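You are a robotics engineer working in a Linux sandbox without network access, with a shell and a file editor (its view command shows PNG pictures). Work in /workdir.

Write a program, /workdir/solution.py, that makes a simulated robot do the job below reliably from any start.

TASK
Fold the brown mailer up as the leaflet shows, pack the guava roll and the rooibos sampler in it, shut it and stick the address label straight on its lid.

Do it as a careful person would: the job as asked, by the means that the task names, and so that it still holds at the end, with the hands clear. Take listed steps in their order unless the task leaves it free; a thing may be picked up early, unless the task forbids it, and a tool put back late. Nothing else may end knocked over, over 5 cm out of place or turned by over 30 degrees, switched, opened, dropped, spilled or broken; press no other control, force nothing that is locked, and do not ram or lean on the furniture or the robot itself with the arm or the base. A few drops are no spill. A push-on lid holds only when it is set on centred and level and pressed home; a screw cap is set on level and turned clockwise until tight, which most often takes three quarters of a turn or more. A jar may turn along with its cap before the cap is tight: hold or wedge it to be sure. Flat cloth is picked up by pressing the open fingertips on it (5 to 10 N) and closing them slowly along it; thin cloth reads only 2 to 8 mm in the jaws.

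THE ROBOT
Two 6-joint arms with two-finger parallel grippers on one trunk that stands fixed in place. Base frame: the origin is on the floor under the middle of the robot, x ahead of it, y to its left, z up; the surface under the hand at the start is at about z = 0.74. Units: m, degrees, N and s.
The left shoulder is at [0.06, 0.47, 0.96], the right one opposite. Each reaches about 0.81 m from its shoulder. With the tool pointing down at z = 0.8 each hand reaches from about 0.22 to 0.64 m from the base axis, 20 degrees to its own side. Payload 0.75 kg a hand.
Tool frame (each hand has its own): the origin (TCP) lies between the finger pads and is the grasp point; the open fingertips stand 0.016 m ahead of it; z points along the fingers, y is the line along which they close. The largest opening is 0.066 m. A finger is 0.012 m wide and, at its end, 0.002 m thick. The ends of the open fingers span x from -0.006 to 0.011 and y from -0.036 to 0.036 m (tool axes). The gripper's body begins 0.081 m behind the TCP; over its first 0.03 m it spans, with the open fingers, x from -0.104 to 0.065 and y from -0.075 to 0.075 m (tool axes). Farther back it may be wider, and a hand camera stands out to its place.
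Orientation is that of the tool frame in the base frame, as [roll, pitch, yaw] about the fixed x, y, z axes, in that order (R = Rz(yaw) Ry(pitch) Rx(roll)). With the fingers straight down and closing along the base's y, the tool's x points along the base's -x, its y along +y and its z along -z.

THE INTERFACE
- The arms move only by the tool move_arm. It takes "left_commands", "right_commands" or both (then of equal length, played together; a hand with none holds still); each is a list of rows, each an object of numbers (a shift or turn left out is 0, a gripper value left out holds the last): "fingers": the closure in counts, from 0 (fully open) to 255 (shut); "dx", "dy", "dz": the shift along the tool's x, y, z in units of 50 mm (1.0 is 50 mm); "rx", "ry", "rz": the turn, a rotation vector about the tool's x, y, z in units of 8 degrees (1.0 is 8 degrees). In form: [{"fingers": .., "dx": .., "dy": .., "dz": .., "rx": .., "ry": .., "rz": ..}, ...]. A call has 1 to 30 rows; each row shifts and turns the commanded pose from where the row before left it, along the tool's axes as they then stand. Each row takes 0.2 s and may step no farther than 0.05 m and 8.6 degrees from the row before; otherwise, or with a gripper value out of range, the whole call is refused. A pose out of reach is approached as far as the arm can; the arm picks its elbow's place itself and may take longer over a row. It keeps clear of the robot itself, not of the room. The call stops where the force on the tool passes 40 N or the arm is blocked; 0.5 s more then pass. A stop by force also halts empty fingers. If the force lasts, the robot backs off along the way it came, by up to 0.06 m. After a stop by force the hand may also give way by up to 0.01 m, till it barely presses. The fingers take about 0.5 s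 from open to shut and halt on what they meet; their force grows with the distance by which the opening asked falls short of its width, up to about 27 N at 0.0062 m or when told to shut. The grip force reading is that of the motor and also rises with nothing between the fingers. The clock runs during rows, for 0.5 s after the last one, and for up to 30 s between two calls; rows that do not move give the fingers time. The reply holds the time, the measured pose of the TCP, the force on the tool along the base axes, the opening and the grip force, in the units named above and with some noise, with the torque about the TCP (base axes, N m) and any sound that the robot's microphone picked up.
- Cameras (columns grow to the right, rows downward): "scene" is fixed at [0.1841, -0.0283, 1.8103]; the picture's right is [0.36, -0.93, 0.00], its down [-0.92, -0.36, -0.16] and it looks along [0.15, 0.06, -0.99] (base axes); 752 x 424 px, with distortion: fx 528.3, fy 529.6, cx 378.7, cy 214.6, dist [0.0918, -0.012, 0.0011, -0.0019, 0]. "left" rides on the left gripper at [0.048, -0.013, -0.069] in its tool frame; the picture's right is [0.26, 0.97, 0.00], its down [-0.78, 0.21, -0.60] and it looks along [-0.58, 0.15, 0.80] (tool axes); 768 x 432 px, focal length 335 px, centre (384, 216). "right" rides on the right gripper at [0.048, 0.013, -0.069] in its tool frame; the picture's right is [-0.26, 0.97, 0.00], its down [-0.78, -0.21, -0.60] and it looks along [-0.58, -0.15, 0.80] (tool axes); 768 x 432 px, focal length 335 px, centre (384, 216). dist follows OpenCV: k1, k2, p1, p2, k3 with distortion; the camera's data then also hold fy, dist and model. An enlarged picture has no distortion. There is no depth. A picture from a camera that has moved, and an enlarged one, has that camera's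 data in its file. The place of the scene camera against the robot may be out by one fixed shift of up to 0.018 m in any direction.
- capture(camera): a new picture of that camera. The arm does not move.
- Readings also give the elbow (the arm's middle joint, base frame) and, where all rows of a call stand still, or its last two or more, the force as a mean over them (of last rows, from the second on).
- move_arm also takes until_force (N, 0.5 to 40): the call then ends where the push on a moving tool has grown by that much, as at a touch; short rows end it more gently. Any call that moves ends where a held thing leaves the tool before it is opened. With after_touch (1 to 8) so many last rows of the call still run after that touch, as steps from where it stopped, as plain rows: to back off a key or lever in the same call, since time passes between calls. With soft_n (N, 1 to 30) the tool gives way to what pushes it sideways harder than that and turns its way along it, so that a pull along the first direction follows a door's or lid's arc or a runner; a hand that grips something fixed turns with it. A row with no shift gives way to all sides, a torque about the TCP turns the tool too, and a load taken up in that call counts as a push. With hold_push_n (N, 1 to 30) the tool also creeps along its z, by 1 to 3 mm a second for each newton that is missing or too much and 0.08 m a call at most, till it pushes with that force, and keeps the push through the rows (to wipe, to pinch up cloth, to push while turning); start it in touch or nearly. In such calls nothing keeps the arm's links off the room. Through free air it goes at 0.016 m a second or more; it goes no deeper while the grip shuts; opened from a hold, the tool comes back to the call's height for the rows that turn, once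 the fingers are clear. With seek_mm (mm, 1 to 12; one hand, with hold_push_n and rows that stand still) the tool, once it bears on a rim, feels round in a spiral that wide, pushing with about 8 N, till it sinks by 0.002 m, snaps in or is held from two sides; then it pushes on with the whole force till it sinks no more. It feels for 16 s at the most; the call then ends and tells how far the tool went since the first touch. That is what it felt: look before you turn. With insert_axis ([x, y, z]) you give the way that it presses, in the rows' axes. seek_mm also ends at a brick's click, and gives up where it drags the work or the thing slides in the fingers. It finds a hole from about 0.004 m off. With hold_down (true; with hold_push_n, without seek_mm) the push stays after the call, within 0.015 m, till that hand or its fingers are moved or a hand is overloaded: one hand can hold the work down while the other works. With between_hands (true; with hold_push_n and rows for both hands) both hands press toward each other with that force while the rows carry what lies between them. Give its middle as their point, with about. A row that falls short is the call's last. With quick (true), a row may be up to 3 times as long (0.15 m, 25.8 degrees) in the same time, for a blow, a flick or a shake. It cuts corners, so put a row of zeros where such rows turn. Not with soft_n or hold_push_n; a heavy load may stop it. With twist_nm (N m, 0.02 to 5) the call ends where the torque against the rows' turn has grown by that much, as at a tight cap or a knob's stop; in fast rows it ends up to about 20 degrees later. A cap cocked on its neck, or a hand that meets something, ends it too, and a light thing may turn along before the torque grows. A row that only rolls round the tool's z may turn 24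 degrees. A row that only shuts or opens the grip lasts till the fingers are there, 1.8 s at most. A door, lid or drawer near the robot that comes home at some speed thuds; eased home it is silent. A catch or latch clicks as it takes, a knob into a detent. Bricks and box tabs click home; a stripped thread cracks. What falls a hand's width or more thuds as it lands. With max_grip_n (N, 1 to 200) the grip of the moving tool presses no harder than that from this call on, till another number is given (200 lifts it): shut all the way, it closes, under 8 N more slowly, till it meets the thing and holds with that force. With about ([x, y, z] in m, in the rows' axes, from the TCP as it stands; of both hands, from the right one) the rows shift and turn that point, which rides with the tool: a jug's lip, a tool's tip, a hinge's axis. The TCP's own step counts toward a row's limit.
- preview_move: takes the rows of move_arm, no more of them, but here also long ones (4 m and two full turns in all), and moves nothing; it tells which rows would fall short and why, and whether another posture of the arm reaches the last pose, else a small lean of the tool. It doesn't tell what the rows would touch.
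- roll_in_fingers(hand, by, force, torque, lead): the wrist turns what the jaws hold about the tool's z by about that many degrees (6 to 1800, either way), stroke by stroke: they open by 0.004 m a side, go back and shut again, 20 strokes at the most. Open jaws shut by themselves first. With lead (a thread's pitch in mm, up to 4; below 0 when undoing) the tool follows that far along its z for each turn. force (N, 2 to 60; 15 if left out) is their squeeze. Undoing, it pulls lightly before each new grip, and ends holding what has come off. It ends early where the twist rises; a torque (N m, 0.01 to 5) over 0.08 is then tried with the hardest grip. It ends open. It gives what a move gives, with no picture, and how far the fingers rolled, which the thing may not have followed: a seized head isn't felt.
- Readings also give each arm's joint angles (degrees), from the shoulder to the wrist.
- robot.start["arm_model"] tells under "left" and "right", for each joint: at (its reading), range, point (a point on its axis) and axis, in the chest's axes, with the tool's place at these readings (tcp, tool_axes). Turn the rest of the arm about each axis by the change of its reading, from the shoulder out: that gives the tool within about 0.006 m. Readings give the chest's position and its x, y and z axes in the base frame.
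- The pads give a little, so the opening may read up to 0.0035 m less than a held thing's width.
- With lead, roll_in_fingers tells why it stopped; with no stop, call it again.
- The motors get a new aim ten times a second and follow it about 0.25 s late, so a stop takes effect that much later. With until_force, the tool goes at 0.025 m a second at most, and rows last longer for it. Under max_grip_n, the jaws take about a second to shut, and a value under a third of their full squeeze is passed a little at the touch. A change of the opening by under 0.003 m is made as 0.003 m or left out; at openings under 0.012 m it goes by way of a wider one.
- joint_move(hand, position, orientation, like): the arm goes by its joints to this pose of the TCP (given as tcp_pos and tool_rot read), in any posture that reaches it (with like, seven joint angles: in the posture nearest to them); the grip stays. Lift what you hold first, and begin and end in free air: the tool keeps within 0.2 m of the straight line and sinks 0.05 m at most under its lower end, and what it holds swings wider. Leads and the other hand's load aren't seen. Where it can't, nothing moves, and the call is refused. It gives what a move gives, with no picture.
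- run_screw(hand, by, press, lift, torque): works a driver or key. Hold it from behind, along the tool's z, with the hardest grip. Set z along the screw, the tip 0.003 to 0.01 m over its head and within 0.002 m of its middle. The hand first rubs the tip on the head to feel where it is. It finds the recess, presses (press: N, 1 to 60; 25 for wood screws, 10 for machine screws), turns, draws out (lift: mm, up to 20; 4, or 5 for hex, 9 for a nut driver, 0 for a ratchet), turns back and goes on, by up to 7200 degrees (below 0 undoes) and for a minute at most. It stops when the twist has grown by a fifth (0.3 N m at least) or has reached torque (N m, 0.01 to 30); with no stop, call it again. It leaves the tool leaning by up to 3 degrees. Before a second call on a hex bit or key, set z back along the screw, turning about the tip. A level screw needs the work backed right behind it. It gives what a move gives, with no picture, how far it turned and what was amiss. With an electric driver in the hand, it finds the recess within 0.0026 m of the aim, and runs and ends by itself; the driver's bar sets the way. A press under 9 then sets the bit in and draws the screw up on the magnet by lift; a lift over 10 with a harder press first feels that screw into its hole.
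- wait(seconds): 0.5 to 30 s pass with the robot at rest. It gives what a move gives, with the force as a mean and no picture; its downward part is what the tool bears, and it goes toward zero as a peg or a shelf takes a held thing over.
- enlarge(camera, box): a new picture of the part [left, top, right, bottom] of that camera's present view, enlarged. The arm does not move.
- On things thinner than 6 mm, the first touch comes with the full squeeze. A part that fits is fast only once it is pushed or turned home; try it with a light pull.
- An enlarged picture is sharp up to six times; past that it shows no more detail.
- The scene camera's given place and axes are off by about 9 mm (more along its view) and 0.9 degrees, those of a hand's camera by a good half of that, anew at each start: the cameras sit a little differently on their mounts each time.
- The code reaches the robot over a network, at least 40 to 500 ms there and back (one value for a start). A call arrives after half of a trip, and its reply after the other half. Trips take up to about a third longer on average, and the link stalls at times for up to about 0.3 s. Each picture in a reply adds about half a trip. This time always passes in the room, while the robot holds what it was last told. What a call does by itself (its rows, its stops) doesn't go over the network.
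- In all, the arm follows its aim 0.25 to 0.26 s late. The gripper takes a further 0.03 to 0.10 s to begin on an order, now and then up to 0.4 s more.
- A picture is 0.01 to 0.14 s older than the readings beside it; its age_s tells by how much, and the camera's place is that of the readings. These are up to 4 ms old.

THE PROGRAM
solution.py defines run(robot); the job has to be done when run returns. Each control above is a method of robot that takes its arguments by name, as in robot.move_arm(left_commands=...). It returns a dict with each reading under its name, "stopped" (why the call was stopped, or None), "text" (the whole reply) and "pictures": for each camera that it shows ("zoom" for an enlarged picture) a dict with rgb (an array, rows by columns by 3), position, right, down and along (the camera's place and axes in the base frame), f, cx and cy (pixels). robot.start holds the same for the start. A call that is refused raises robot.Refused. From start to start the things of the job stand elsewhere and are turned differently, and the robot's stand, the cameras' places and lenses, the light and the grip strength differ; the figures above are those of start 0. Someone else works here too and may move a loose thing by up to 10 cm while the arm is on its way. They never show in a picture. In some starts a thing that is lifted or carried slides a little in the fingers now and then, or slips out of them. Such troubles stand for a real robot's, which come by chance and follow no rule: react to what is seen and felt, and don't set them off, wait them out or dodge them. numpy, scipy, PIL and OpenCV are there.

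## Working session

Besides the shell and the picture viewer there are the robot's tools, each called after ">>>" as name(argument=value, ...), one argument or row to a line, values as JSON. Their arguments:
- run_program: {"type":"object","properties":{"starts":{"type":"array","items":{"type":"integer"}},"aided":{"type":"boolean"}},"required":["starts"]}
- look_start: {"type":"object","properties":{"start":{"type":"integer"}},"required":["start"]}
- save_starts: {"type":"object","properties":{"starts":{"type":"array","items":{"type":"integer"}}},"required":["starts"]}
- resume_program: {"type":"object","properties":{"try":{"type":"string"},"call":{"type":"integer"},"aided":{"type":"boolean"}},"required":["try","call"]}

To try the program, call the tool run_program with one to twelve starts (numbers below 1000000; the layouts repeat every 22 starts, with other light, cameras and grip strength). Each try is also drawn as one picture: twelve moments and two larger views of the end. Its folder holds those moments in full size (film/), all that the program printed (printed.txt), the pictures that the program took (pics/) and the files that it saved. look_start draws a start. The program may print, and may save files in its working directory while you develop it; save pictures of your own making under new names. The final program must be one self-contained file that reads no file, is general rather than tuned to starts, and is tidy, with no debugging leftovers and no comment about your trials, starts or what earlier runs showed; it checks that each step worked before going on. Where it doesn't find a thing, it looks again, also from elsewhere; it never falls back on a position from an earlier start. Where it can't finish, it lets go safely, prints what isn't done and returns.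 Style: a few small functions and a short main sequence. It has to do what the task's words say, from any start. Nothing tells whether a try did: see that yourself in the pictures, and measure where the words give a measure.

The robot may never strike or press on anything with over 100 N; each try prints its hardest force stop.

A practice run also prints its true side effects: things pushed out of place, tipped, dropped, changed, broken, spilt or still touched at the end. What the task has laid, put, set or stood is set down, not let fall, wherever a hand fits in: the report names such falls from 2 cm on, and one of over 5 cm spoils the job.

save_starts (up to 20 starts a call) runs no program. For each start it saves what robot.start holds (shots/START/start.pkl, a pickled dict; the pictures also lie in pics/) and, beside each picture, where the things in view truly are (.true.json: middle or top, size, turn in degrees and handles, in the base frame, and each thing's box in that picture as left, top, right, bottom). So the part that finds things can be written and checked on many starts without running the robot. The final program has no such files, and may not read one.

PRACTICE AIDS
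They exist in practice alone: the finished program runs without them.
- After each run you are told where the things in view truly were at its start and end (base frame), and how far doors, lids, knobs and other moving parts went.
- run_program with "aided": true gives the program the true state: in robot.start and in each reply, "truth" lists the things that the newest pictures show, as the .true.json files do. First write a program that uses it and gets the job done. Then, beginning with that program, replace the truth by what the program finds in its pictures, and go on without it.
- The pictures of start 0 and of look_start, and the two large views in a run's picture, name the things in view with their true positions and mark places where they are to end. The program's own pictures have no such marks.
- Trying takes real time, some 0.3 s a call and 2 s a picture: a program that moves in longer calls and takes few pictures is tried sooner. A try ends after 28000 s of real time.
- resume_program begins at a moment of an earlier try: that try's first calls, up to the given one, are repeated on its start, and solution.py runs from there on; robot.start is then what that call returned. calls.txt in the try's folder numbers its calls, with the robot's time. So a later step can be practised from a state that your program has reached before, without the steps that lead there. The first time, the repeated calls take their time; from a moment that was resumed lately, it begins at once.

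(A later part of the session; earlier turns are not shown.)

View /tmp/m.png

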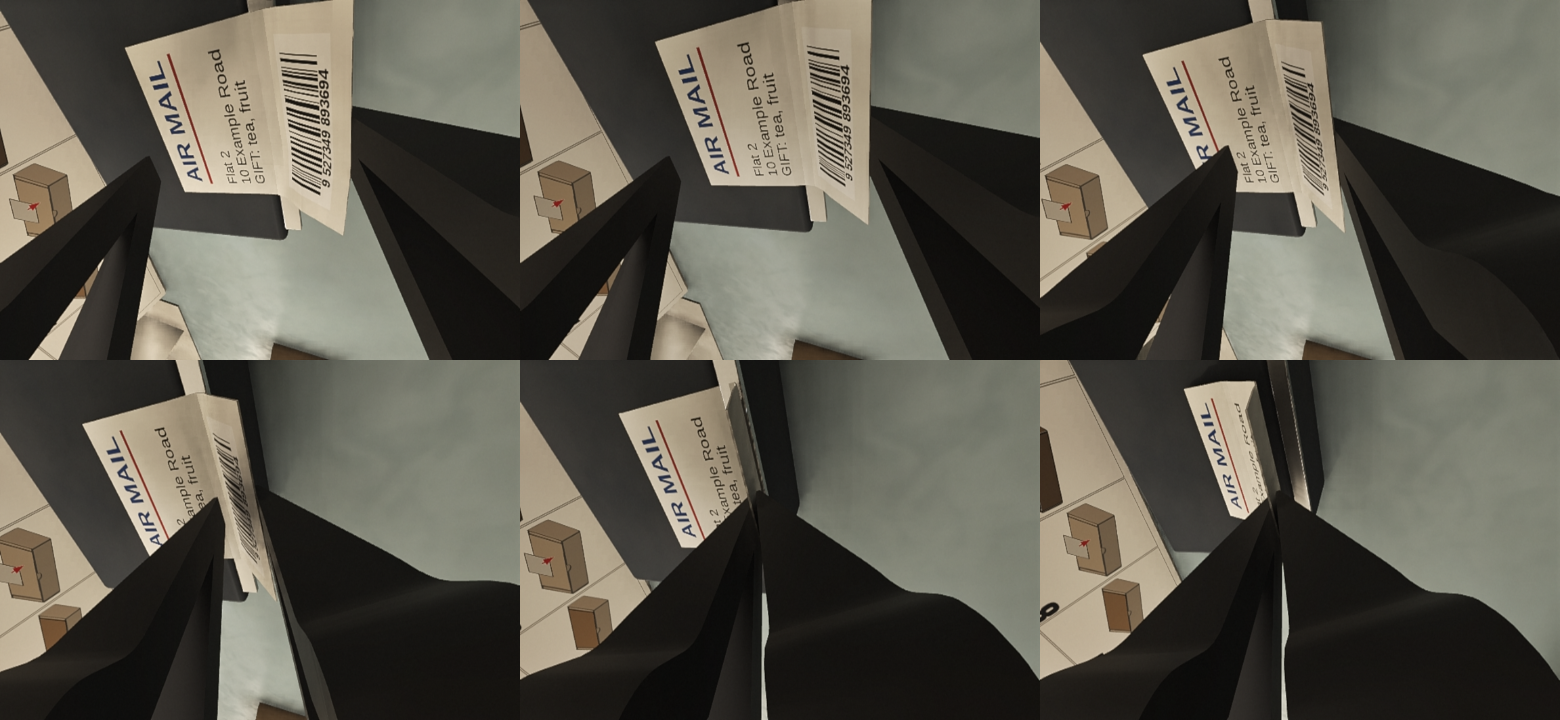

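```bash
cd /workdir && ls && wc -l src/*.py && cat stub.py && cat src/h_packing.py
```

```text
__pycache__
an1.py
an2.py
build.py
cal21.pkl
calib1.py
calib2.py
calib3.py
check.py
ck
d.sh
dev.py
dev2.py
devh.py
dry.py
dry2.py
ed.py
exp_lab.py
exp_lid.py
exp_wing.py
lab.py
model.py
mont.py
old
ops.py
opt.py
pics
plot.py
runs
shots
sol.py
solution.py
solution_backup.py
src
start0
stub.py
summ.py
tr.sh
v
  149 src/a_geometry.py
  208 src/b_arms.py
   59 src/c_mailer.py
  224 src/d_seeing.py
   57 src/e_calibration.py
  233 src/f_bench.py
  384 src/g_folding.py
  232 src/h_packing.py
  127 src/i_label.py
   50 src/z_main.py
 1723 total
import sys; sys.path.insert(0,'/workdir')
from dev2 import *
run=runner()
# ---------------------------------------------------------------- packing and shutting

GUAVA = Thing("guava roll", LEFT, [(green_looks, block(125, 40, 0, 17))], range(0, 180, 6))
ROOIBOS = Thing("rooibos sampler", LEFT, [(red_looks, block(95, 46, 0, 18))], range(0, 180, 6))


def shove_pack(b, thing, way):
    """Pushes a pack along the table by the vector `way`, with the hand leaning ahead of its shut fingers."""
    at, ahead, across = b.places[thing], unit(way), np.cross(Z, way)
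    edge = at[:3, 3] - ahead / np.max(2 * np.abs(ahead @ at[:3, :2]) / thing.size) + 9 * Z
    R = tool_axes(-Z * cos(28) - ahead * sin(28), across * (across @ (b.arms[LEFT].shoulder - edge)))
    behind, after, clear = (tip_at(point, R) for point in (edge - 23 * ahead, edge + way - 15 * ahead,
                                                           edge + way - 25 * ahead))
    b.swing({LEFT: (pose(110 * Z) @ behind, 0)})
    b.land(LEFT, behind)
    b.move({LEFT: [after]}, stride=4, rest=1)
    b.move({LEFT: [clear, pose(110 * Z) @ clear]})


def expect_pack(b, thing):
    b.expect_grip(LEFT, thing.size[1] - 7, thing.size[1] + 5, f"the {thing.name}")


def pick_up(b, thing):
    """Takes a pack by its long sides, looking at it again on the way down."""
    at = b.find(thing)
    if at[0, 3] < BODY_FRONT + 75:
        way = unit(X + at[:3, 1] * at[0, 1])
        shove_pack(b, thing, way / way[0] * (BODY_FRONT + 92 - at[0, 3]))
        at = b.find(thing)
    camera_side = at[:3, 0] * np.sign(at[:3, 0] @ (b.arms[LEFT].shoulder - at[:3, 3]))

    def over(back, height):
        along = b.places[thing][:3, 0] * np.sign(b.places[thing][:3, 0] @ camera_side)
        return tip_at(b.places[thing][:3, 3] + back * along + height * Z, tool_axes(-Z, along))

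    for back, height in ((50, 120), (10, 45)):
        b.swing({LEFT: over(back, height)})
        if not b.spot(thing, b.places[thing], (30, 30)):
            raise Trouble(f"the {thing.name} has been moved")
    b.land(LEFT, over(0, 6))
    b.jaws(LEFT, 0, max_grip_n=6)
    expect_pack(b, thing)


def folding_clearance(thing, at):
    """How far a pack at this pose stays out of the room that the folding needs."""
    return min(clearance(thing.rim(at), flat_pose(x, y, -90), room) for x, y, _, room in (FLAT_STAGE, SIDE_STAGE[LEFT]))


def bare_place(b, thing):
    """A pose for a pack out of the way of the folding, where the table is seen to be bare round it and the fingers."""
    at, cell = b.places[thing], 5
    grid = np.moveaxis(np.mgrid[0:750:cell, 0:650:cell, 0:1], 0, -1)
    bare = np.all(np.abs(carry(inverse(at), grid)[..., :2]) < thing.size / 2 + 12, -1)
    for view in (b.hand_view(LEFT), b.scene_view(table_half(LEFT), 760, 540)):
        bare |= view.sample(table_looks, view.project(grid), 0) > 0.5
    space = cell * distance_transform_edt(bare)

    def merit(place):
        taken = np.vstack([thing.rim(place), carry(place, [-45 * Y, 45 * Y])])
        free = map_coordinates(space, taken.T / cell, order=1).min()
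        return min(folding_clearance(thing, place) + 10, free, 40) - apart(place, at) / 100

    return max((flat_pose(x, y, yaw_of(at) + turn)
                for x, y, turn in product(range(280, 561, 14), range(160, 441, 14), range(-60, 61, 30))
                if np.linalg.norm(vec(x, y) - b.arms[LEFT].shoulder[:2]) < 565), key=merit)


def lay_aside(b, thing):
    place = bare_place(b, thing)
    pick_up(b, thing)
    turn = spin(Z * wrap(yaw_of(place) - yaw_of(b.places[thing]), 180))
    down = tip_at(place[:3, 3] + 6 * Z, turn @ b.arms[LEFT].goal[:3, :3])
    b.lift(LEFT, 70)
    b.move({LEFT: [pose(70 * Z) @ down]})
    b.land(LEFT, down)
    b.jaws(LEFT, OPEN, max_grip_n=200)
    b.lift(LEFT, 90)
    if folding_clearance(thing, b.find(thing)) < min(folding_clearance(thing, place) - 10, 0):
        raise Trouble(f"the {thing.name} is still in the way")


def pack(b, thing, v, level, tilt):
    """Lays a pack in the tray at this level, with the hand leaning clear of the lid."""
    width = thing.size[1]
    down = turned_about(vec(0, v - width / 2, level), X * tilt) @ tip_at((0, v, level + 6), tool_axes(-Z, -X))
    beside, above = (pose((u, front, 90 - level)) @ down for u, front in ((-130, -45), (0, -30)))

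    def seen_in_tray():
        b.go({LEFT: (between(above, beside, 0.35), OPEN)}, stride=15)
        seen = b.spot(thing, b.box @ pose(level * Z), (42, 30), least=0.3)
        b.go({LEFT: beside})
        b.stand_by(LEFT)
        return seen

    if thing not in b.places:
        b.look()
        b.fly({LEFT: beside})
        if seen_in_tray():
            return
    pick_up(b, thing)
    del b.places[thing]
    b.lift(LEFT, 90)
    b.move({LEFT: [tip_at(carry(b.box, (-250, -20, 96)), b.arms[LEFT].goal[:3, :3])]})
    b.look()
    b.fly({LEFT: beside})
    b.go({LEFT: above})
    b.go({LEFT: [pose((0, -14, 45)) @ down, pose((0, -3, 12)) @ down]}, stride=15, rest=1)
    b.settle(LEFT)
    b.go({LEFT: down}, stride=4)
    expect_pack(b, thing)
    b.jaws(LEFT, width + 9, max_grip_n=200)
    b.go({LEFT: [pose((0, -8, 25)) @ down, above]}, stride=15)
    if not seen_in_tray():
        raise Trouble(f"the {thing.name} is not in the mailer")


def lid_frame(lid):
    """The lid's crease, with z along the lid when it has come so far forward from upright."""
    return pose((0, 56.6, 60.5), spin(X * lid))


def at_lid(side, u, front, gap, yaw=0, lid=0):
    """A hand reaching in from the side, its front finger so far before the lid."""
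    dip = np.interp(u, (45, 70, 150), (10, 30, 40))
    R = spin(Z * side * yaw) @ tool_axes(-side * X * cos(dip) - Z * sin(dip), Z)
    return lid_frame(lid) @ tip_at((side * u, -front, 68), R, gap, -Y), gap


def square_place(b):
    """The nearest place for the mailer at which both hands can work on its lid."""
    x, least, most, _ = PACKING_STAGE
    return flat_pose(x, np.clip(b.box[1, 3], least, most), -90)


def hold_lid(b):
    """Pinches the lid from the left, and turns the mailer square by it."""
    b.fly({LEFT: at_lid(LEFT, 165, 14, 34)})
    b.go({LEFT: at_lid(LEFT, 49, 14, 28)}, stride=15)
    b.jaws(LEFT, 0)
    b.expect_grip(LEFT, 1, 12, "the lid")
    b.box = square_place(b)
    b.go({LEFT: at_lid(LEFT, 49, 0, 0)}, stride=8, swing=2)
    b.look()


def fold_flap(b):
    """Folds the flap far down with the right hand, ahead by what the lid yields."""
    def behind(angle, ahead, azimuth):
        return tip_at(arc((0, 56.6, 170), Y, 90 + angle, 43, -ahead), inward(RIGHT, azimuth, 48))

    start, end = behind(-20, -4, -15), behind(85, -4, 0)
    b.fly({RIGHT: (pose((30, 15, 40)) @ start, 0)})
    b.go({RIGHT: start})
    sweep = [(0, 20, -15), (25, 24, -12), (50, 22, -6), (80, 19, 0), (110, 18, 10), (138, 16, 20)]
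    b.go({RIGHT: [behind(*numbers) for numbers in sweep]}, stride=10)
    b.wait(8)
    b.go({RIGHT: [behind(120, -4, 10), end, pose((150, 0, 15)) @ end]})
    b.angles["flap"] = 80
    b.look(any_angle("flap"))
    if b.angles["flap"] < 68:
        raise Trouble("the flap is not folded")


def lid_yield(b, side):
    """How far one side of the lid is seen to have come forward from its place."""
    pushed = copy(b)
    pushed.look([{("wing", side): 25}])
    hinge = carry(inverse(b.box) @ pushed.box @ panel_poses(pushed.angles)["lid"], (side * 82.3, 184, 1))
    return np.clip(56.6 - hinge[1], 0, 18)


def pinch_wing_flat(b, side):
    """Sweeps a wing round with the front finger, ahead by what the lid yields, and pinches it against the lid."""
    b.go({side: at_lid(side, 116, -18, 40, 15)})
    b.go({side: at_lid(side, 116, 22, 54, 15)}, stride=8)
    ahead = 3 + 1.3 * lid_yield(b, side)
    sweep = [(105, 27 + ahead, OPEN, 11), (91, 34 + 0.8 * ahead, OPEN, 8), (79, 36 + 0.4 * ahead, 62, 5), (62, 34, 44),
             (50, 19, 24), (47, 2, 0)]
    b.go({side: [at_lid(side, *numbers) for numbers in sweep]}, stride=6, rest=1)
    b.expect_grip(side, 4, 12, "the wing folded against the lid")
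    b.angles["wing", side] = 172


def fold_lid_edges(b):
    """Folds the flap and both wings, and creases the lid's hinge while the wings are held."""
    b.angles.update({("wing", s): min(b.angles.get(("wing", s), 0), 102) for s in SIDES})
    b.look()
    hold_lid(b)
    if b.angles.get("flap", 0) < 68:
        fold_flap(b)
    b.fly({RIGHT: at_lid(RIGHT, 160, -18, 40, 15)})
    pinch_wing_flat(b, RIGHT)
    b.jaws(LEFT, 28)
    b.go({LEFT: [at_lid(LEFT, 150, 14, 28), at_lid(LEFT, 150, -18, 40, 15)]})
    b.look()
    pinch_wing_flat(b, LEFT)
    b.go({s: [at_lid(s, 47, 0, 0, lid=lid) for lid in (15, 30, 45, 58)] for s in SIDES}, swing=4)
    b.wait(14)
    b.go({s: at_lid(s, 47, 0, 0, lid=28) for s in SIDES}, swing=4)
    ease = [(52, 22, 30), (58, 40, 50), (66, 54, OPEN), (100, 54, OPEN), (150, 50, OPEN)]
    b.go({s: [at_lid(s, *numbers, lid=28) for numbers in ease] for s in SIDES}, stride=10)
    b.angles.update({"lid": 30, ("wing", LEFT): 102, ("wing", RIGHT): 102})
    b.stand_by(*SIDES)


def expect_shut(b):
    b.look(any_angle("lid"))
    b.angles["lid"] = min(b.angles["lid"], 180 - b.angles[BACK_WALL])
    if b.angles["lid"] + b.angles[BACK_WALL] < 172:
        raise Trouble("the lid does not stay shut")


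def shut_lid(b):
    """Straddles the fold between lid and flap, steers the flap in behind the front wall and presses the lid home."""
    def astride(lid, lean, gap):
        R = spin(X * (lid + lean - 90)) @ inward(RIGHT, 0, 35)
        return tip_at(carry(lid_frame(lid), (15, 1.5, 59.5)), R, gap, Y), gap

    b.look()
    b.fly({RIGHT: moved(pose((100, 10, 30)), astride(22, 35, OPEN))})
    b.go({RIGHT: [moved(pose((0, 15, 25)), astride(22, 35, OPEN)), astride(22, 35, OPEN)]}, rest=1)
    b.settle(RIGHT)
    tuck = [(32, 30, OPEN), (48, 29, 62), (53, 35, 48), (56, 38, 39), (65, 38, 39), (74, 38, 39), (78, 14, OPEN),
            (84, 6, OPEN), (91, 0, OPEN)]
    b.guide({RIGHT: [astride(*numbers) for numbers in tuck]}, stride=5, swing=4)
    b.go({RIGHT: astride(91, 0, OPEN)}, push=-15 * Z, rest=2)
    b.angles["lid"] = 90
    b.lift(RIGHT, 50)
    b.stand_by(RIGHT)
    expect_shut(b)
```

```bash
cd /workdir && cat src/i_label.py src/z_main.py
```

```text
# ---------------------------------------------------------------- the label

LABEL = Thing("address label", RIGHT, [(white_looks, block(60, 82, 75, 75.2)),
                                       (dark_looks, placed(pose(42 * Y), block(120, 118, 0, 75)))], range(-48, 49, 6))
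DABBING = inward(LEFT, -10, 35)
LAID_LABEL = Thing("address label", LEFT, [(pale_looks, block(60, 82, 60.5, 60.7))], range(-32, 33, 4))


def label_plane(v, height, pitch=26):
    return pose((0, v, height), spin(-X * pitch))


def label_grip(v, height, gap, pitch=72, off=(0, 0, 0)):
    """Fingers pitched down toward the label's front end, the nearer one's tip at v; off is the label's slip in them."""
    fingers = tip_at((0, 0, 0), tool_axes(Y, X), gap, -Z)
    return label_plane(v, height, pitch) @ inverse(flat_pose(*off)) @ fingers, gap


def hanging_label(at, droop):
    """A label that is held by its front end, as strips each of which droops a little more."""
    strips = []
    for _ in range(4):
        strips += placed(at @ pose(-10.25 * Y), block(60, 20.5, 0, 0.2))
        at = at @ pose(R=spin(-X * droop)) @ pose(20.5 * Y)
    return strips


def push_feeder_back(b):
    """Pushes the label's feeder a little farther off where the arm has no room between it and the robot."""
    at = b.places[LABEL]
    from_shoulder = np.linalg.norm((carry(at, -110 * Y) - b.arms[RIGHT].shoulder)[:2])
    by = min(max(BODY_FRONT + 50 - carry(at, -41 * Y)[0], 133 - from_shoulder), b.feeder_leeway)
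    if by > 13:
        beside = at @ pose(-46 * X)
        b.fly({RIGHT: moved(pose(40 * X), label_grip(-25, 135, OPEN))}, beside)
        b.go({RIGHT: [label_grip(-25, height, OPEN, 75) for height in (95, 75)]}, beside, stride=10, rest=1)
        b.settle(RIGHT)
        b.feeder_leeway -= by
        push = [(-25, 62), (-17, 62), (-12, 65), (-7, 66), (by - 10, 66)]
        b.go({RIGHT: [label_grip(v, height, OPEN, 75) for v, height in push]}, beside, stride=2)
        b.go({RIGHT: [label_grip(by - 25, height, OPEN, 75) for height in (66, 135)]}, beside, stride=10)
        b.find(LABEL)


def peel_label(b):
    """Turns up the end of the label that overhangs its feeder, pinches it and peels the label off."""
    push_feeder_back(b)
    at = b.places[LABEL]
    b.fly({RIGHT: moved(pose(40 * X), label_grip(-45, 135, OPEN))}, at)
    if not b.spot(LABEL, at, (30, 30)):
        raise Trouble("the label has been moved")
    at = b.places[LABEL]
    b.go({RIGHT: [label_grip(-48, 95, OPEN), label_grip(-48, 75, OPEN)]}, at, stride=10, rest=1)
    b.settle(RIGHT)
    turn_up = [(-48, 60, OPEN), (-40, 60, OPEN), (-33, 75, OPEN), (-29, 80, OPEN), (-30, 80, 13)]
    b.guide({RIGHT: [label_grip(*numbers) for numbers in turn_up]}, at, Stop, stride=1.8)
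    b.jaws(RIGHT, 0)
    b.guide({RIGHT: [label_grip(-18, 112, 0), label_grip(5, 160, 0)]}, at, Stop, stride=5)


def take_label(b):
    """Peels the label off; where it has already left its feeder, it clings to a finger and is pinched again."""
    try:
        b.find(LABEL)
    except Trouble:
        b.jaws(RIGHT, 0)
        b.fly({RIGHT: label_grip(5, 160, 0)}, b.places[LABEL])
    else:
        peel_label(b)


def label_slip(b):
    """Holds the label over the lid and sees how it sits in the fingers: its shift and its turn."""
    b.go({RIGHT: label_grip(-20, 135, 0, 26)}, stride=15, rest=1)
    b.settle(RIGHT)
    for place in ((110, 25, 190), (135, 60, 170), (140, -20, 200)):
        b.fly({LEFT: stance(LEFT, *place, 0, 0, 0)})
        b.go({RIGHT: label_grip(-20, 125, 0, 26)}, stride=5, rest=2)
        held = b.where(RIGHT) @ inverse(label_grip(0, 0, 0, 0)[0])
        x, _, seen = fit([b.hand_view(LEFT), b.scene_view(b.box, 260, 200)], pale_looks,
                         lambda x: hanging_label(held @ flat_pose(*x[:3]), 5 + x[3]), (8, 8, 8, 4), 3)
        if seen > 0.5:
            return x[:3]
    raise Trouble("the fingers do not have the label")


def dab(b, places):
    """Presses the label onto the lid at these places along it, and stays on the last."""
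    for v in places:
        b.go({LEFT: [pose(10 * Z) @ inverse(b.box) @ b.arms[LEFT].goal, (tip_at((0, v, 70), DABBING), 0)]}, stride=15)
        b.go({LEFT: tip_at((0, v, 60), DABBING)}, stride=3, push=-5 * Z)


def lay_label(b):
    """Lays the label's far end on the lid and dabs it down before the fingers let go of the near end."""
    take_label(b)
    off = label_slip(b)
    b.go({RIGHT: [label_grip(v, height, 0, 26, off) for v, height in ((-16, 92), (-19, 78), (-21, 66))]}, stride=3)
    b.places[LAID_LABEL] = b.box
    b.fly({LEFT: (tip_at((-40, 30, 110), DABBING), 0)})
    dab(b, (34, 23, 12))
    b.go({RIGHT: label_grip(-21, 66, 16, 26, off)}, rest=1)
    b.guide({RIGHT: [label_grip(-45, 70, 16, 26, off), label_grip(-62, 85, 16, 26, off)]}, stride=3)
    b.lift(RIGHT, 70)
    b.stand_by(RIGHT)
    b.look()


def stick_label(b):
    """Sticks the label on, with the lid held down so that the glue cannot lift it."""
    b.look()
    if apart(b.box, square_place(b)) > 28:
        drag(b, square_place(b), {s: vec(s * 70, 0, 61) for s in SIDES}, 40)
        b.look()
    if LAID_LABEL not in b.places:
        lay_label(b)
    b.fly({RIGHT: (tip_at((110, -35, 120), inward(RIGHT, 0, 50)), 0)})
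    b.press(RIGHT, (60, -35, 61), inward(RIGHT, 0, 50), 12)
    dab(b, (2, -8, -18, -27, -36))
    for side in SIDES:
        b.let_go(side)
    expect_shut(b)
    del b.places[LAID_LABEL]
    if not b.spot(LAID_LABEL, b.box, (42, 30), b.scene_view(b.box, 260, 200), least=0.35):
        raise Trouble("the label is not on the lid")
    if abs(yaw_of(inverse(b.box) @ b.places[LAID_LABEL])) > 6:
        raise Trouble("the label is askew")
# ---------------------------------------------------------------- the job

def make_room(b):
    """Finds the loose things, and lays a pack aside where it is in the way of the folding."""
    b.find(LABEL)
    for thing in (GUAVA, ROOIBOS):
        if folding_clearance(thing, b.find(thing)) < 3:
            lay_aside(b, thing)


STEPS = [
    ("find the mailer", Bench.survey, FIRST_SURVEY),
    ("find the other things and make room", make_room),
    ("lay the mailer square", square_up),
    ("measure the mailer", Bench.survey, SECOND_SURVEY),
    ("raise the back wall", raise_back_wall),
    ("raise the front wall", raise_front_wall),
    ("fold the left side", fold_side, LEFT),
    ("make room on the right", shift, SIDE_STAGE[RIGHT]),
    ("fold the right side", fold_side, RIGHT),
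    ("set the tray between the hands", shift, PACKING_STAGE),
    ("pack the guava roll", pack, GUAVA, 9, 3, 19),
    ("pack the rooibos sampler", pack, ROOIBOS, 16, 20, 23),
    ("fold the flap and the wings", fold_lid_edges),
    ("shut the lid", shut_lid),
    ("stick the label on", stick_label),
]


def attempt(b, what, step, *details):
    """Tries a step up to four times, with the hands drawn clear after each failure."""
    for _ in range(4):
        try:
            step(b, *details)
            return True
        except (Trouble, b.robot.Refused) as trouble:
            print(f"Trying to {what}: {trouble}")
        for side in SIDES * 2:
            with suppress(Trouble, b.robot.Refused):
                b.let_go(side)
    return False


def run(robot):
    bench = Bench(robot)
    for done, step in enumerate(STEPS):
        if not attempt(bench, *step):
            print("Not done:", "; ".join(what for what, *_ in STEPS[done:]))
            return
    print("The mailer is folded, packed, shut and labelled.")
```

```bash
cd /workdir && cat src/f_bench.py src/b_arms.py
```

```text
# ---------------------------------------------------------------- the bench

def inward(side, azimuth, tilt):
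    """Level jaws leaning in from one side of the mailer; a positive azimuth points toward its back."""
    return level_jaws(90 + side * (90 - azimuth), tilt)


def stance(side, u, v, w, azimuth, tilt, roll):
    return tip_at((side * u, v, w), inward(side, azimuth, tilt) @ spin(Z * side * roll))


AHEAD = flat_pose(330, 0, -90)
PARKED = (500, -60, 270, 70, 0, 0)
STANDBY = (255, -20, 160, 10, 10, 0)
LOOKOUTS = [(400, -90, 270, 55, 0, 0), (480, 20, 250, 0, 0, 0), (300, -60, 230, 100, 0, 0), (200, -20, 230, 30, 0, 0)]
FIRST_SURVEY = [(150, 40, 190, 0, 0, 0), (30, -40, 120, 0, 15, -90), (30, 60, 110, 2, 35, 90),
                (110, 80, 175, 0, 72, 180), (170, -10, 100, 20, 10, 0)]
SECOND_SURVEY = [(170, 120, 110, -15, 20, 0), (90, 130, 130, 0, 0, 68), (110, 120, 170, 0, 68, 170),
                 (50, 10, 140, 60, 35, 180), (60, 30, 90, 10, 10, -80), (200, 40, 70, 5, 25, 0)]


def table_half(side):
    return AHEAD @ pose((side * 260, 80, 0))


def clearance(points, at, room):
    """How far the points stay out of some rectangles (u, u, v, v) round a mailer at that pose."""
    u, v, _ = carry(inverse(at), points).T
    return min(np.max([u0 - u, u - u1, v0 - v, v - v1], 0).min() for u0, u1, v0, v1 in room)


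class Thing:
    """A loose thing: the hand on whose side it lies, its parts (looks, solids) and the turns it may have."""

    def __init__(self, name, side, parts, turns):
        self.name, self.side, self.parts, self.turns = name, side, parts, turns
        self.size = np.ptp(self.rim(np.eye(4)), 0)[:2]

    def rim(self, at):
        """Points round its footprint."""
        T, outline, _ = self.parts[-1][1][0]
        points = np.linspace(outline, np.roll(outline, 1, 0), 8).reshape(-1, 2)
        return carry(at @ T, np.c_[points, np.zeros(len(points))])


class Bench(Rig):
    """The arms and what is known of the things before them. Poses are in the mailer's frame unless one is given."""

    def __init__(self, robot):
        super().__init__(robot)
        self.cameras = {name: View(picture, np.ones(3, np.float32)) for name, picture in robot.start["pictures"].items()}
        self.scene = self.cameras["scene"]
        for side, arm in self.arms.items():
            arm.mount = arm.told_mount = inverse(self.read_pose(side)) @ self.cameras[arm.name].pose
        self.box = AHEAD
        self.angles = {}
        self.places = {}
        self.sightings, self.blanks = [], []
        self.feeder_leeway = 50

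    def go(self, ways, frame=None, **options):
        ways = {side: way if isinstance(way, list) else [way] for side, way in ways.items()}
        self.move({side: [self.in_world(end, frame) for end in way] for side, way in ways.items()}, **options)

    def guide(self, ways, frame=None, despite=Slip, **options):
        """Like go, but takes the way up again after a stop, as when jaws astride something lose touch with it."""
        for ends in zip(*ways.values()):
            for _ in range(3):
                with suppress(despite):
                    self.go(dict(zip(ways, ends)), frame, **options)
                    break

    def fly(self, ends, frame=None):
        self.swing({side: self.in_world(end, frame) for side, end in ends.items()})

    def in_world(self, end, frame):
        return moved(self.box if frame is None else frame, end)

    def press(self, side, point, R, force, gap=0):
        """Sets the fingertips gently on a point and leaves them pressing there; returns the push that this takes."""
        at, push = tip_at(point + Z, R), 0 * Z
        self.go({side: [(pose(11 * Z - 35 * R[:, 2]) @ at, gap), pose(8 * Z) @ at]})
        self.settle(side, 3)
        self.go({side: at}, stride=3)
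        for _ in range(5):
            lacking = force - self.read(side, "wrist_force")[2]
            if abs(lacking) < 3 and push.any():
                break
            push = push - Z * min(lacking, 12)
            self.go({side: at}, push=push)
        return push

    def rub_up(self, side, before, beyond, rising, inward):
        """Slides a finger pad along the table into a flap's edge and, pushing on, lifts that edge by friction."""
        self.go({side: pose(10 * Z) @ before}, rest=1)
        self.settle(side)
        self.go({side: pose(-2 * Z) @ before}, stride=4)
        self.go({side: pose(-2 * Z) @ beyond}, stride=6)
        off = carry(inverse(self.box) @ self.where(side), TIP) - carry(rising[0], TIP)
        self.go({side: [pose(off * (X + Y)) @ T for T in rising[1:]]}, stride=5, push=8 * self.box[:3, :3] @ inward)

    def land(self, side, T):
        """Lowers a hand slowly to this pose in the world."""
        self.move({side: [pose(19 * Z) @ T]}, stride=20, rest=1)
        self.settle(side)
        self.move({side: [T]}, stride=5)

    def lift(self, side, height):
        self.move({side: [pose(Z * height) @ self.arms[side].goal]})

    def expect_grip(self, side, least, most, what):
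        if not least < self.opening(side) < most:
            raise Trouble(f"the fingers do not have {what}")

    def stand_by(self, *sides):
        self.fly({side: (stance(side, *STANDBY), OPEN) for side in sides}, flat_pose(*self.box[:2, 3], -90))

    def let_go(self, side):
        """Eases off, frees whatever the hand holds and draws it back along its fingers, the farther the flatter."""
        arm, opening = self.arms[side], self.opening(side)
        holding = arm.gap < opening - 1
        self.move({side: [(arm.goal, max(arm.gap, opening - 6))]})
        if holding:
            self.jaws(side, min(OPEN, opening + 25), max_grip_n=200)
        if carry(arm.goal, TIP)[2] < 150:
            self.move({side: [arm.goal @ pose(-(130 + 55 * arm.goal[2, 2]) * Z)]}, stride=15)
        self.stand_by(side)

    def hand_view(self, side):
        arm = self.arms[side]
        view = View(self.robot.capture(camera=arm.name)["pictures"][arm.name], self.cameras[arm.name].gain)
        view.pose = self.where(side) @ arm.mount
        return view

    def scene_view(self, at, length, width):
        """The scene camera's picture of so much of the table round `at`."""
        corners = self.scene.project(carry(at, vec(length, width, 200) / 2 * list(product((-1, 1), (-1, 1), (0, 1)))))
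        size = vec(*self.scene.rgb.shape[1::-1])
        low = np.clip(corners.min(0), 0, size - 60)
        box = [int(edge) for edge in (*low, *np.clip(corners.max(0), low + 60, size))]
        view = View(self.robot.enlarge(camera="scene", box=box)["pictures"]["zoom"], self.scene.gain)
        view.pose = self.scene.pose
        return view

    def spot_blank(self):
        view = self.scene_view(AHEAD @ pose(95 * Y), 720, 560)
        balance([view])
        at = search([view], [(card_looks, BLANK)], AHEAD, (150, 250), range(-70, 71, 4), 10)
        at, seen = refine([view], card_looks, BLANK, at)
        if seen < 0.15:
            raise Trouble("the mailer is not to be seen")
        return view, at

    def survey(self, stances):
        """Calibrates arms and cameras on the flat blank, by looking at it from several sides."""
        self.fly({side: (stance(side, *PARKED), OPEN) for side in SIDES}, AHEAD)
        _, self.box = self.spot_blank()
        shots = []
        for side in SIDES:
            for numbers in stances:
                self.fly({side: stance(side, *numbers)}, pose(Y * self.box[1, 3] / 3) @ AHEAD)
                shots.append((side, self.hand_view(side), self.arms[side].solve(self.read_pose(side))))
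            balance([view for s, view, _ in shots if s == side])
            self.fly({side: stance(side, *PARKED)}, AHEAD)
        view, at = self.spot_blank()
        if apart(at, self.box) > 5:
            raise Trouble("the mailer has been moved")
        self.calibrate(shots)
        self.scene.pose = self.box @ sight_camera([view], card_looks, BLANK, at, (15, 0.8))[0]

    def calibrate(self, shots):
        self.blanks.append(self.box)
        for rough in (True, True, False):
            fresh = []
            for side, view, q in shots:
                view.pose, guesses = self.arms[side].true_pose(q) @ self.arms[side].mount, [self.blanks[-1]]
                if rough and not self.sightings:
                    guesses.append(search([view], [(card_looks, BLANK)], guesses[0], (70, 70), range(-12, 13, 3), 7))
                reaches = (14, 10, 6, 4, 2) if rough else (5, 3, 2, 1.5)
                *sighting, seen = max((sight_blank(view, near, reaches=reaches) for near in guesses), key=itemgetter(2))
                if seen > (0.42 if rough else 0.15):
                    fresh.append((side, q, len(self.blanks) - 1, *sighting))
            self.blanks, misfits = adjust(self.arms, self.sightings + fresh, self.blanks)
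            for side, arm in self.arms.items():
                arm.tip_rays = sight_fingers([view for s, view, _ in shots if s == side], arm.mount)
                arm.goal = self.where(side)
        if np.sum(misfits[len(self.sightings):] < 5) < len(shots) - 2:
            raise Trouble("the cameras do not agree on the mailer")
        self.sightings += fresh
        self.box = self.blanks[-1]

    def look(self, states=()):
        """Updates the mailer's pose and the angles of its creases; states are ways in which some of them may stand."""
        views = [self.hand_view(side) for side in SIDES] + [self.scene_view(self.box @ pose(50 * Y), 560, 460)]
        fits = []
        for span, turns in ((0, [0]), (24, range(-6, 7, 3)), (140, range(-40, 41, 4))):
            near = search(views, [(card_looks, mailer_solids(self.angles))], self.box, (span, span), turns, 6)
            box, angles, seen = fit_mailer(views, near, self.angles, states)
            as_expected = apart(box, self.box) < 8
            fits.append((seen + 0.2 * as_expected, box, angles))
            if seen > 0.8 and (span or as_expected):
                break
        belief, box, angles = max(fits, key=itemgetter(0))
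        if belief < 0.55:
            raise Trouble("the mailer is not to be made out")
        self.box, self.angles = box, angles

    def spot(self, thing, around, span, *more_views, least=0.45):
        """Tells whether the thing is seen within span of that pose, and notes its place if so."""
        views = [self.hand_view(thing.side), *more_views]
        at, seen = refine(views, *thing.parts[0], search(views, thing.parts, around, span, thing.turns, 6))
        if seen > least:
            self.places[thing] = at
        return seen > least

    def find(self, thing):
        """Looks for a thing all over its hand's side of the table, from one place after another."""
        half = table_half(thing.side)
        for numbers in LOOKOUTS:
            self.fly({thing.side: (stance(thing.side, *numbers), OPEN)}, AHEAD)
            if self.spot(thing, half, (230, 350), self.scene_view(half, 760, 540)):
                return self.places[thing]
        raise Trouble(f"the {thing.name} is not to be seen")

    def clear_place(self, x, least, most, room):
        """A place for the mailer, at x and a y between the limits, where nothing lies in the room that it needs."""
        rims = np.vstack([thing.rim(at) for thing, at in self.places.items()])

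        def merit(y):
            return min(clearance(rims, flat_pose(x, y, -90), room), 20) - abs(y - (least + most) / 2) / 20

        return flat_pose(x, max(range(least, most + 1, 5), key=merit), -90)

# ---------------------------------------------------------------- arms

OPEN = 66.0
BODY_FRONT = 190  # x of the edge of the plate that the arms stand on
JOINT_RANGE = np.array([[-173, -102, 20, -173, -103, -173], [173, 68, 176, 173, 124, 173]])
STIFFNESS = vec(160, 250, 350, 68, 50, 10) * 1000 * np.pi / 180  # N mm a degree


class Arm:
    """Kinematics of one arm, and how its true pose differs from its readings."""

    def __init__(self, side):
        self.side = side
        self.name = "left" if side == LEFT else "right"
        self.shoulder = vec(60, -470 * side, 220)
        self.joint_errors = np.zeros((3, 6))
        self.base = np.eye(4)
        self.mount = self.told_mount = self.tip_rays = None
        self.command = self.goal = None
        self.sense = np.zeros(6)
        self.gap = OPEN

    def chain(self, q):
        """A point on each joint, the joints' axes, and the TCP's pose."""
        R = spin(Z * self.side * q[0])
        axes = [Z * self.side, R[:, 1], R[:, 1]]
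        R = R @ spin(Y * q[1])
        elbow = self.shoulder + R @ vec(59.55, 0, 300)
        R = R @ spin(Y * (q[2] - 90)) @ spin(X * self.side * q[3])
        wrist = elbow + R[:, 0] * 300
        axes += [R[:, 0] * self.side, R[:, 1]]
        R = R @ spin(Y * q[4]) @ spin(X * self.side * q[5])
        axes.append(R[:, 0] * self.side)
        tcp = pose(wrist + R[:, 0] * 199.7, R @ spin(Y * 90))
        return np.array([self.shoulder] * 2 + [elbow] * 2 + [wrist] * 2), np.array(axes), tcp

    def solve(self, T):
        """Joint angles, elbow up, for a pose of the TCP."""
        upper, crank = np.hypot(300, 59.55), np.arctan2(59.55, 300)
        w = T[:3, 3] - T[:3, 2] * 199.7 - self.shoulder
        span = min(np.linalg.norm(w), upper + 299.9)
        azimuth, rise = np.arctan2(w[1], w[0]), np.arcsin(w[2] / span)
        first = rise + np.arccos((upper ** 2 + span ** 2 - 300 ** 2) / (2 * upper * span))
        second = rise - np.arccos((300 ** 2 + span ** 2 - upper ** 2) / (600 * span))
        out = heading(np.degrees(azimuth))
        forearm, across = out * np.cos(second) + Z * np.sin(second), np.cross(Z, out)
        z, y = T[:3, 2], T[:3, 1]
        bend_axis = unit(np.cross(forearm, z))
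        q = np.degrees([azimuth, np.pi / 2 - first - crank, first - second + crank,
                        np.arctan2(z @ across, -z @ np.cross(forearm, across)), np.arccos(z @ forearm),
                        np.arctan2(np.cross(bend_axis, y) @ z, bend_axis @ y)])
        return q * [self.side, 1, 1, self.side, 1, self.side]

    def reading_errors(self, q):
        return np.sum(self.joint_errors * [np.ones(6), sin(2 * q), cos(2 * q)], 0)

    def readings_at(self, T):
        q = self.solve(inverse(self.base) @ T)
        return q - self.reading_errors(q - self.joint_errors[0])

    def joints_for(self, T):
        """The readings at which the TCP truly has this pose; at arm's length the hand leans back to get there."""
        tip = carry(T, TIP)
        axis = unit(np.cross(self.shoulder + 200 * Z - tip, T[:3, 2]))
        for lean in np.arange(0, 25, 0.2):
            q = self.readings_at(turned_about(tip, axis * lean) @ T)
            if q[1] < 65 and q[2] > 37:
                break
        if np.any(q < JOINT_RANGE[0]) or np.any(q > JOINT_RANGE[1]):
            raise Trouble(f"a pose is out of the {self.name} arm's reach")
        return q

    def true_pose(self, q):
        return self.base @ self.chain(q + self.reading_errors(q))[2]

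    def weight_torques(self, q):
        points, axes, tcp = self.chain(q)
        shoulder, elbow, wrist = points[::2]
        masses = [(0.79, (shoulder + elbow) / 2), (0.32, elbow + 0.35 * (wrist - elbow)),
                  (0.41, elbow + 0.83 * (wrist - elbow)), (0.115, wrist + 47 * tcp[:3, 2]),
                  (0.6, wrist + 110 * tcp[:3, 2] - 25 * tcp[:3, 0])]
        return [sum(np.cross(c - points[j], -Z * 0.00981 * m) @ axes[j] for m, c in masses[j - 1:]) for j in (1, 3)]

    def command_for(self, q, before, push):
        """The pose to command so that, despite friction and sag, the joints get to q and exert the push."""
        self.sense = np.clip(self.sense + (q - before) / 0.15, -1, 1)
        lead = np.zeros(6)
        if push is not None:
            points, axes, tcp = self.chain(q)
            lead = np.cross(axes, tcp[:3, 3] + 15 * tcp[:3, 2] - points) @ push / STIFFNESS
            if push[2]:
                self.sense = vec(0, np.sign(lead[1]), 0, 0, 0, 0)
        shoulder, roll = self.weight_torques(q)
        lead += vec(0, 0.72 - 0.18 * shoulder, -0.23 * (self.side == RIGHT), 1.5 * roll, 0, 0)
        lead += vec(0.18, 0.47 + 0.095 * shoulder, 0.47, 0.2, 0.28, 0.2) * self.sense
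        return self.chain(q + lead)[2]


def row_between(A, B):
    step = inverse(A) @ B
    values = np.r_[step[:3, 3] / 50, spin_of(step[:3, :3]) / 8]
    return dict(zip(("dx", "dy", "dz", "rx", "ry", "rz"), map(float, values)))


def counts(gap):
    return int(round(np.clip(255 * (1 - gap / OPEN), 0, 255)))


class Rig:
    """Both arms, moved along true poses of their TCPs."""

    def __init__(self, robot):
        self.robot = robot
        self.reply = robot.start
        self.clicks = 0
        self.arms = {side: Arm(side) for side in (LEFT, RIGHT)}
        for side in self.arms:
            self.rebase(side)

    def read(self, side, what):
        return np.array(self.reply[f"{self.arms[side].name}_{what}"])

    def read_pose(self, side):
        R = Rotation.from_euler("xyz", self.read(side, "tool_rot"), degrees=True).as_matrix()
        return pose(self.read(side, "tcp_pos") * 1000 - TABLE, R)

    def joints(self, side):
        return self.read(side, "joint angles")[[0, 1, 3, 4, 5, 6]]

    def where(self, side):
        arm, q = self.arms[side], self.joints(side)
        return pose(self.read_pose(side)[:3, 3] - arm.chain(q)[2][:3, 3]) @ arm.true_pose(q)

    def opening(self, side):
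        return 1000 * float(self.read(side, "opening"))

    def rebase(self, side):
        self.arms[side].command, self.arms[side].goal = self.read_pose(side), self.where(side)

    def track(self, ways, stride, swing):
        """Cuts each hand's waypoints (pose, or pose and gap) into equally many short steps."""
        tracks = {side: [(self.arms[side].goal, self.arms[side].gap)] for side in ways}
        for i in range(max(map(len, ways.values()))):
            legs = {}
            for side, way in ways.items():
                end = way[min(i, len(way) - 1)]
                legs[side] = tracks[side][-1] + (end if isinstance(end, tuple) else (end, tracks[side][-1][1]))
            n = max(steps_between(A, B, stride, swing) for A, _, B, _ in legs.values())
            for side, (A, a, B, b) in legs.items():
                tracks[side] += [(between(A, B, k / n), a + (b - a) * k / n) for k in range(1, n + 1)]
        return tracks

    def move(self, ways, stride=30, swing=7, push=None, rest=0, **options):
        """Moves the hands named in ways through their waypoints; push is a force to exert, or one for each hand."""
        tracks = self.track(ways, stride, swing)
        pushes = push if isinstance(push, dict) else dict.fromkeys(ways, push)
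        joints = {side: [self.arms[side].joints_for(T) for T, _ in tracks[side]] for side in ways}
        if any(np.abs(np.diff(q, axis=0)).max() > 60 for q in joints.values()):
            raise Trouble("a wrist would have to swing round on the way")
        rows = {side: [] for side in ways}
        for i in range(1, len(next(iter(tracks.values())))):
            aims = {side: self.arms[side].command_for(joints[side][i], joints[side][i - 1], pushes[side]) for side in ways}
            n = max(steps_between(self.arms[side].command, aims[side], 49, 8.5) for side in ways)
            for side in ways:
                arm = self.arms[side]
                poses = [between(arm.command, aims[side], k / n) for k in range(n + 1)]
                rows[side] += [row_between(A, B) for A, B in zip(poses, poses[1:])]
                rows[side][-n]["fingers"] = counts(tracks[side][i][1])
                arm.command, (arm.goal, arm.gap) = aims[side], tracks[side][i]
        self.play({side: rows[side] + [{}] * rest for side in ways}, **options)

    def swing(self, ends):
        """Takes hands to these poses through free air, with each joint turning evenly."""
        ways = {}
        for side, end in ends.items():
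            arm = self.arms[side]
            T, gap = end if isinstance(end, tuple) else (end, arm.gap)
            ways[side] = arm.joints_for(arm.goal), arm.joints_for(T), gap
        n = int(max(np.max(np.abs(b - a) / [4, 4, 4, 6, 6, 7]) for a, b, _ in ways.values())) + 1
        self.move({side: [(self.arms[side].true_pose(q), gap) for q in np.linspace(a, b, n + 1)[1:]]
                   for side, (a, b, gap) in ways.items()}, stride=60, swing=12)
        for side in ends:
            self.settle(side, 4.5)

    def settle(self, side, tolerance=0):
        """Notes, in free air, how far the hand has come to rest off its goal, so that later moves make up for it."""
        arm = self.arms[side]
        aim = arm.true_pose(arm.joints_for(arm.goal))
        miss = apart(aim, self.where(side))
        if miss > tolerance:
            arm.command = between(aim, self.where(side), max(0.7, 1 - 3 / miss)) @ inverse(aim) @ arm.command

    def play(self, rows, **options):
        for k in range(0, len(next(iter(rows.values()))), 30):
            batch = {self.arms[side].name + "_commands": rows[side][k:k + 30] for side in rows}
            self.reply = self.robot.move_arm(**batch, **options)
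            self.clicks += "click" in self.reply["text"]
            if self.reply["stopped"]:
                for side in SIDES:
                    self.rebase(side)
                raise (Slip if "left the tool" in self.reply["stopped"] else Stop)(self.reply["stopped"])

    def jaws(self, side, gap, **options):
        self.arms[side].gap = gap
        self.play({side: [{"fingers": counts(gap)}]}, **options)

    def wait(self, seconds):
        self.reply = self.robot.wait(seconds=seconds)
```

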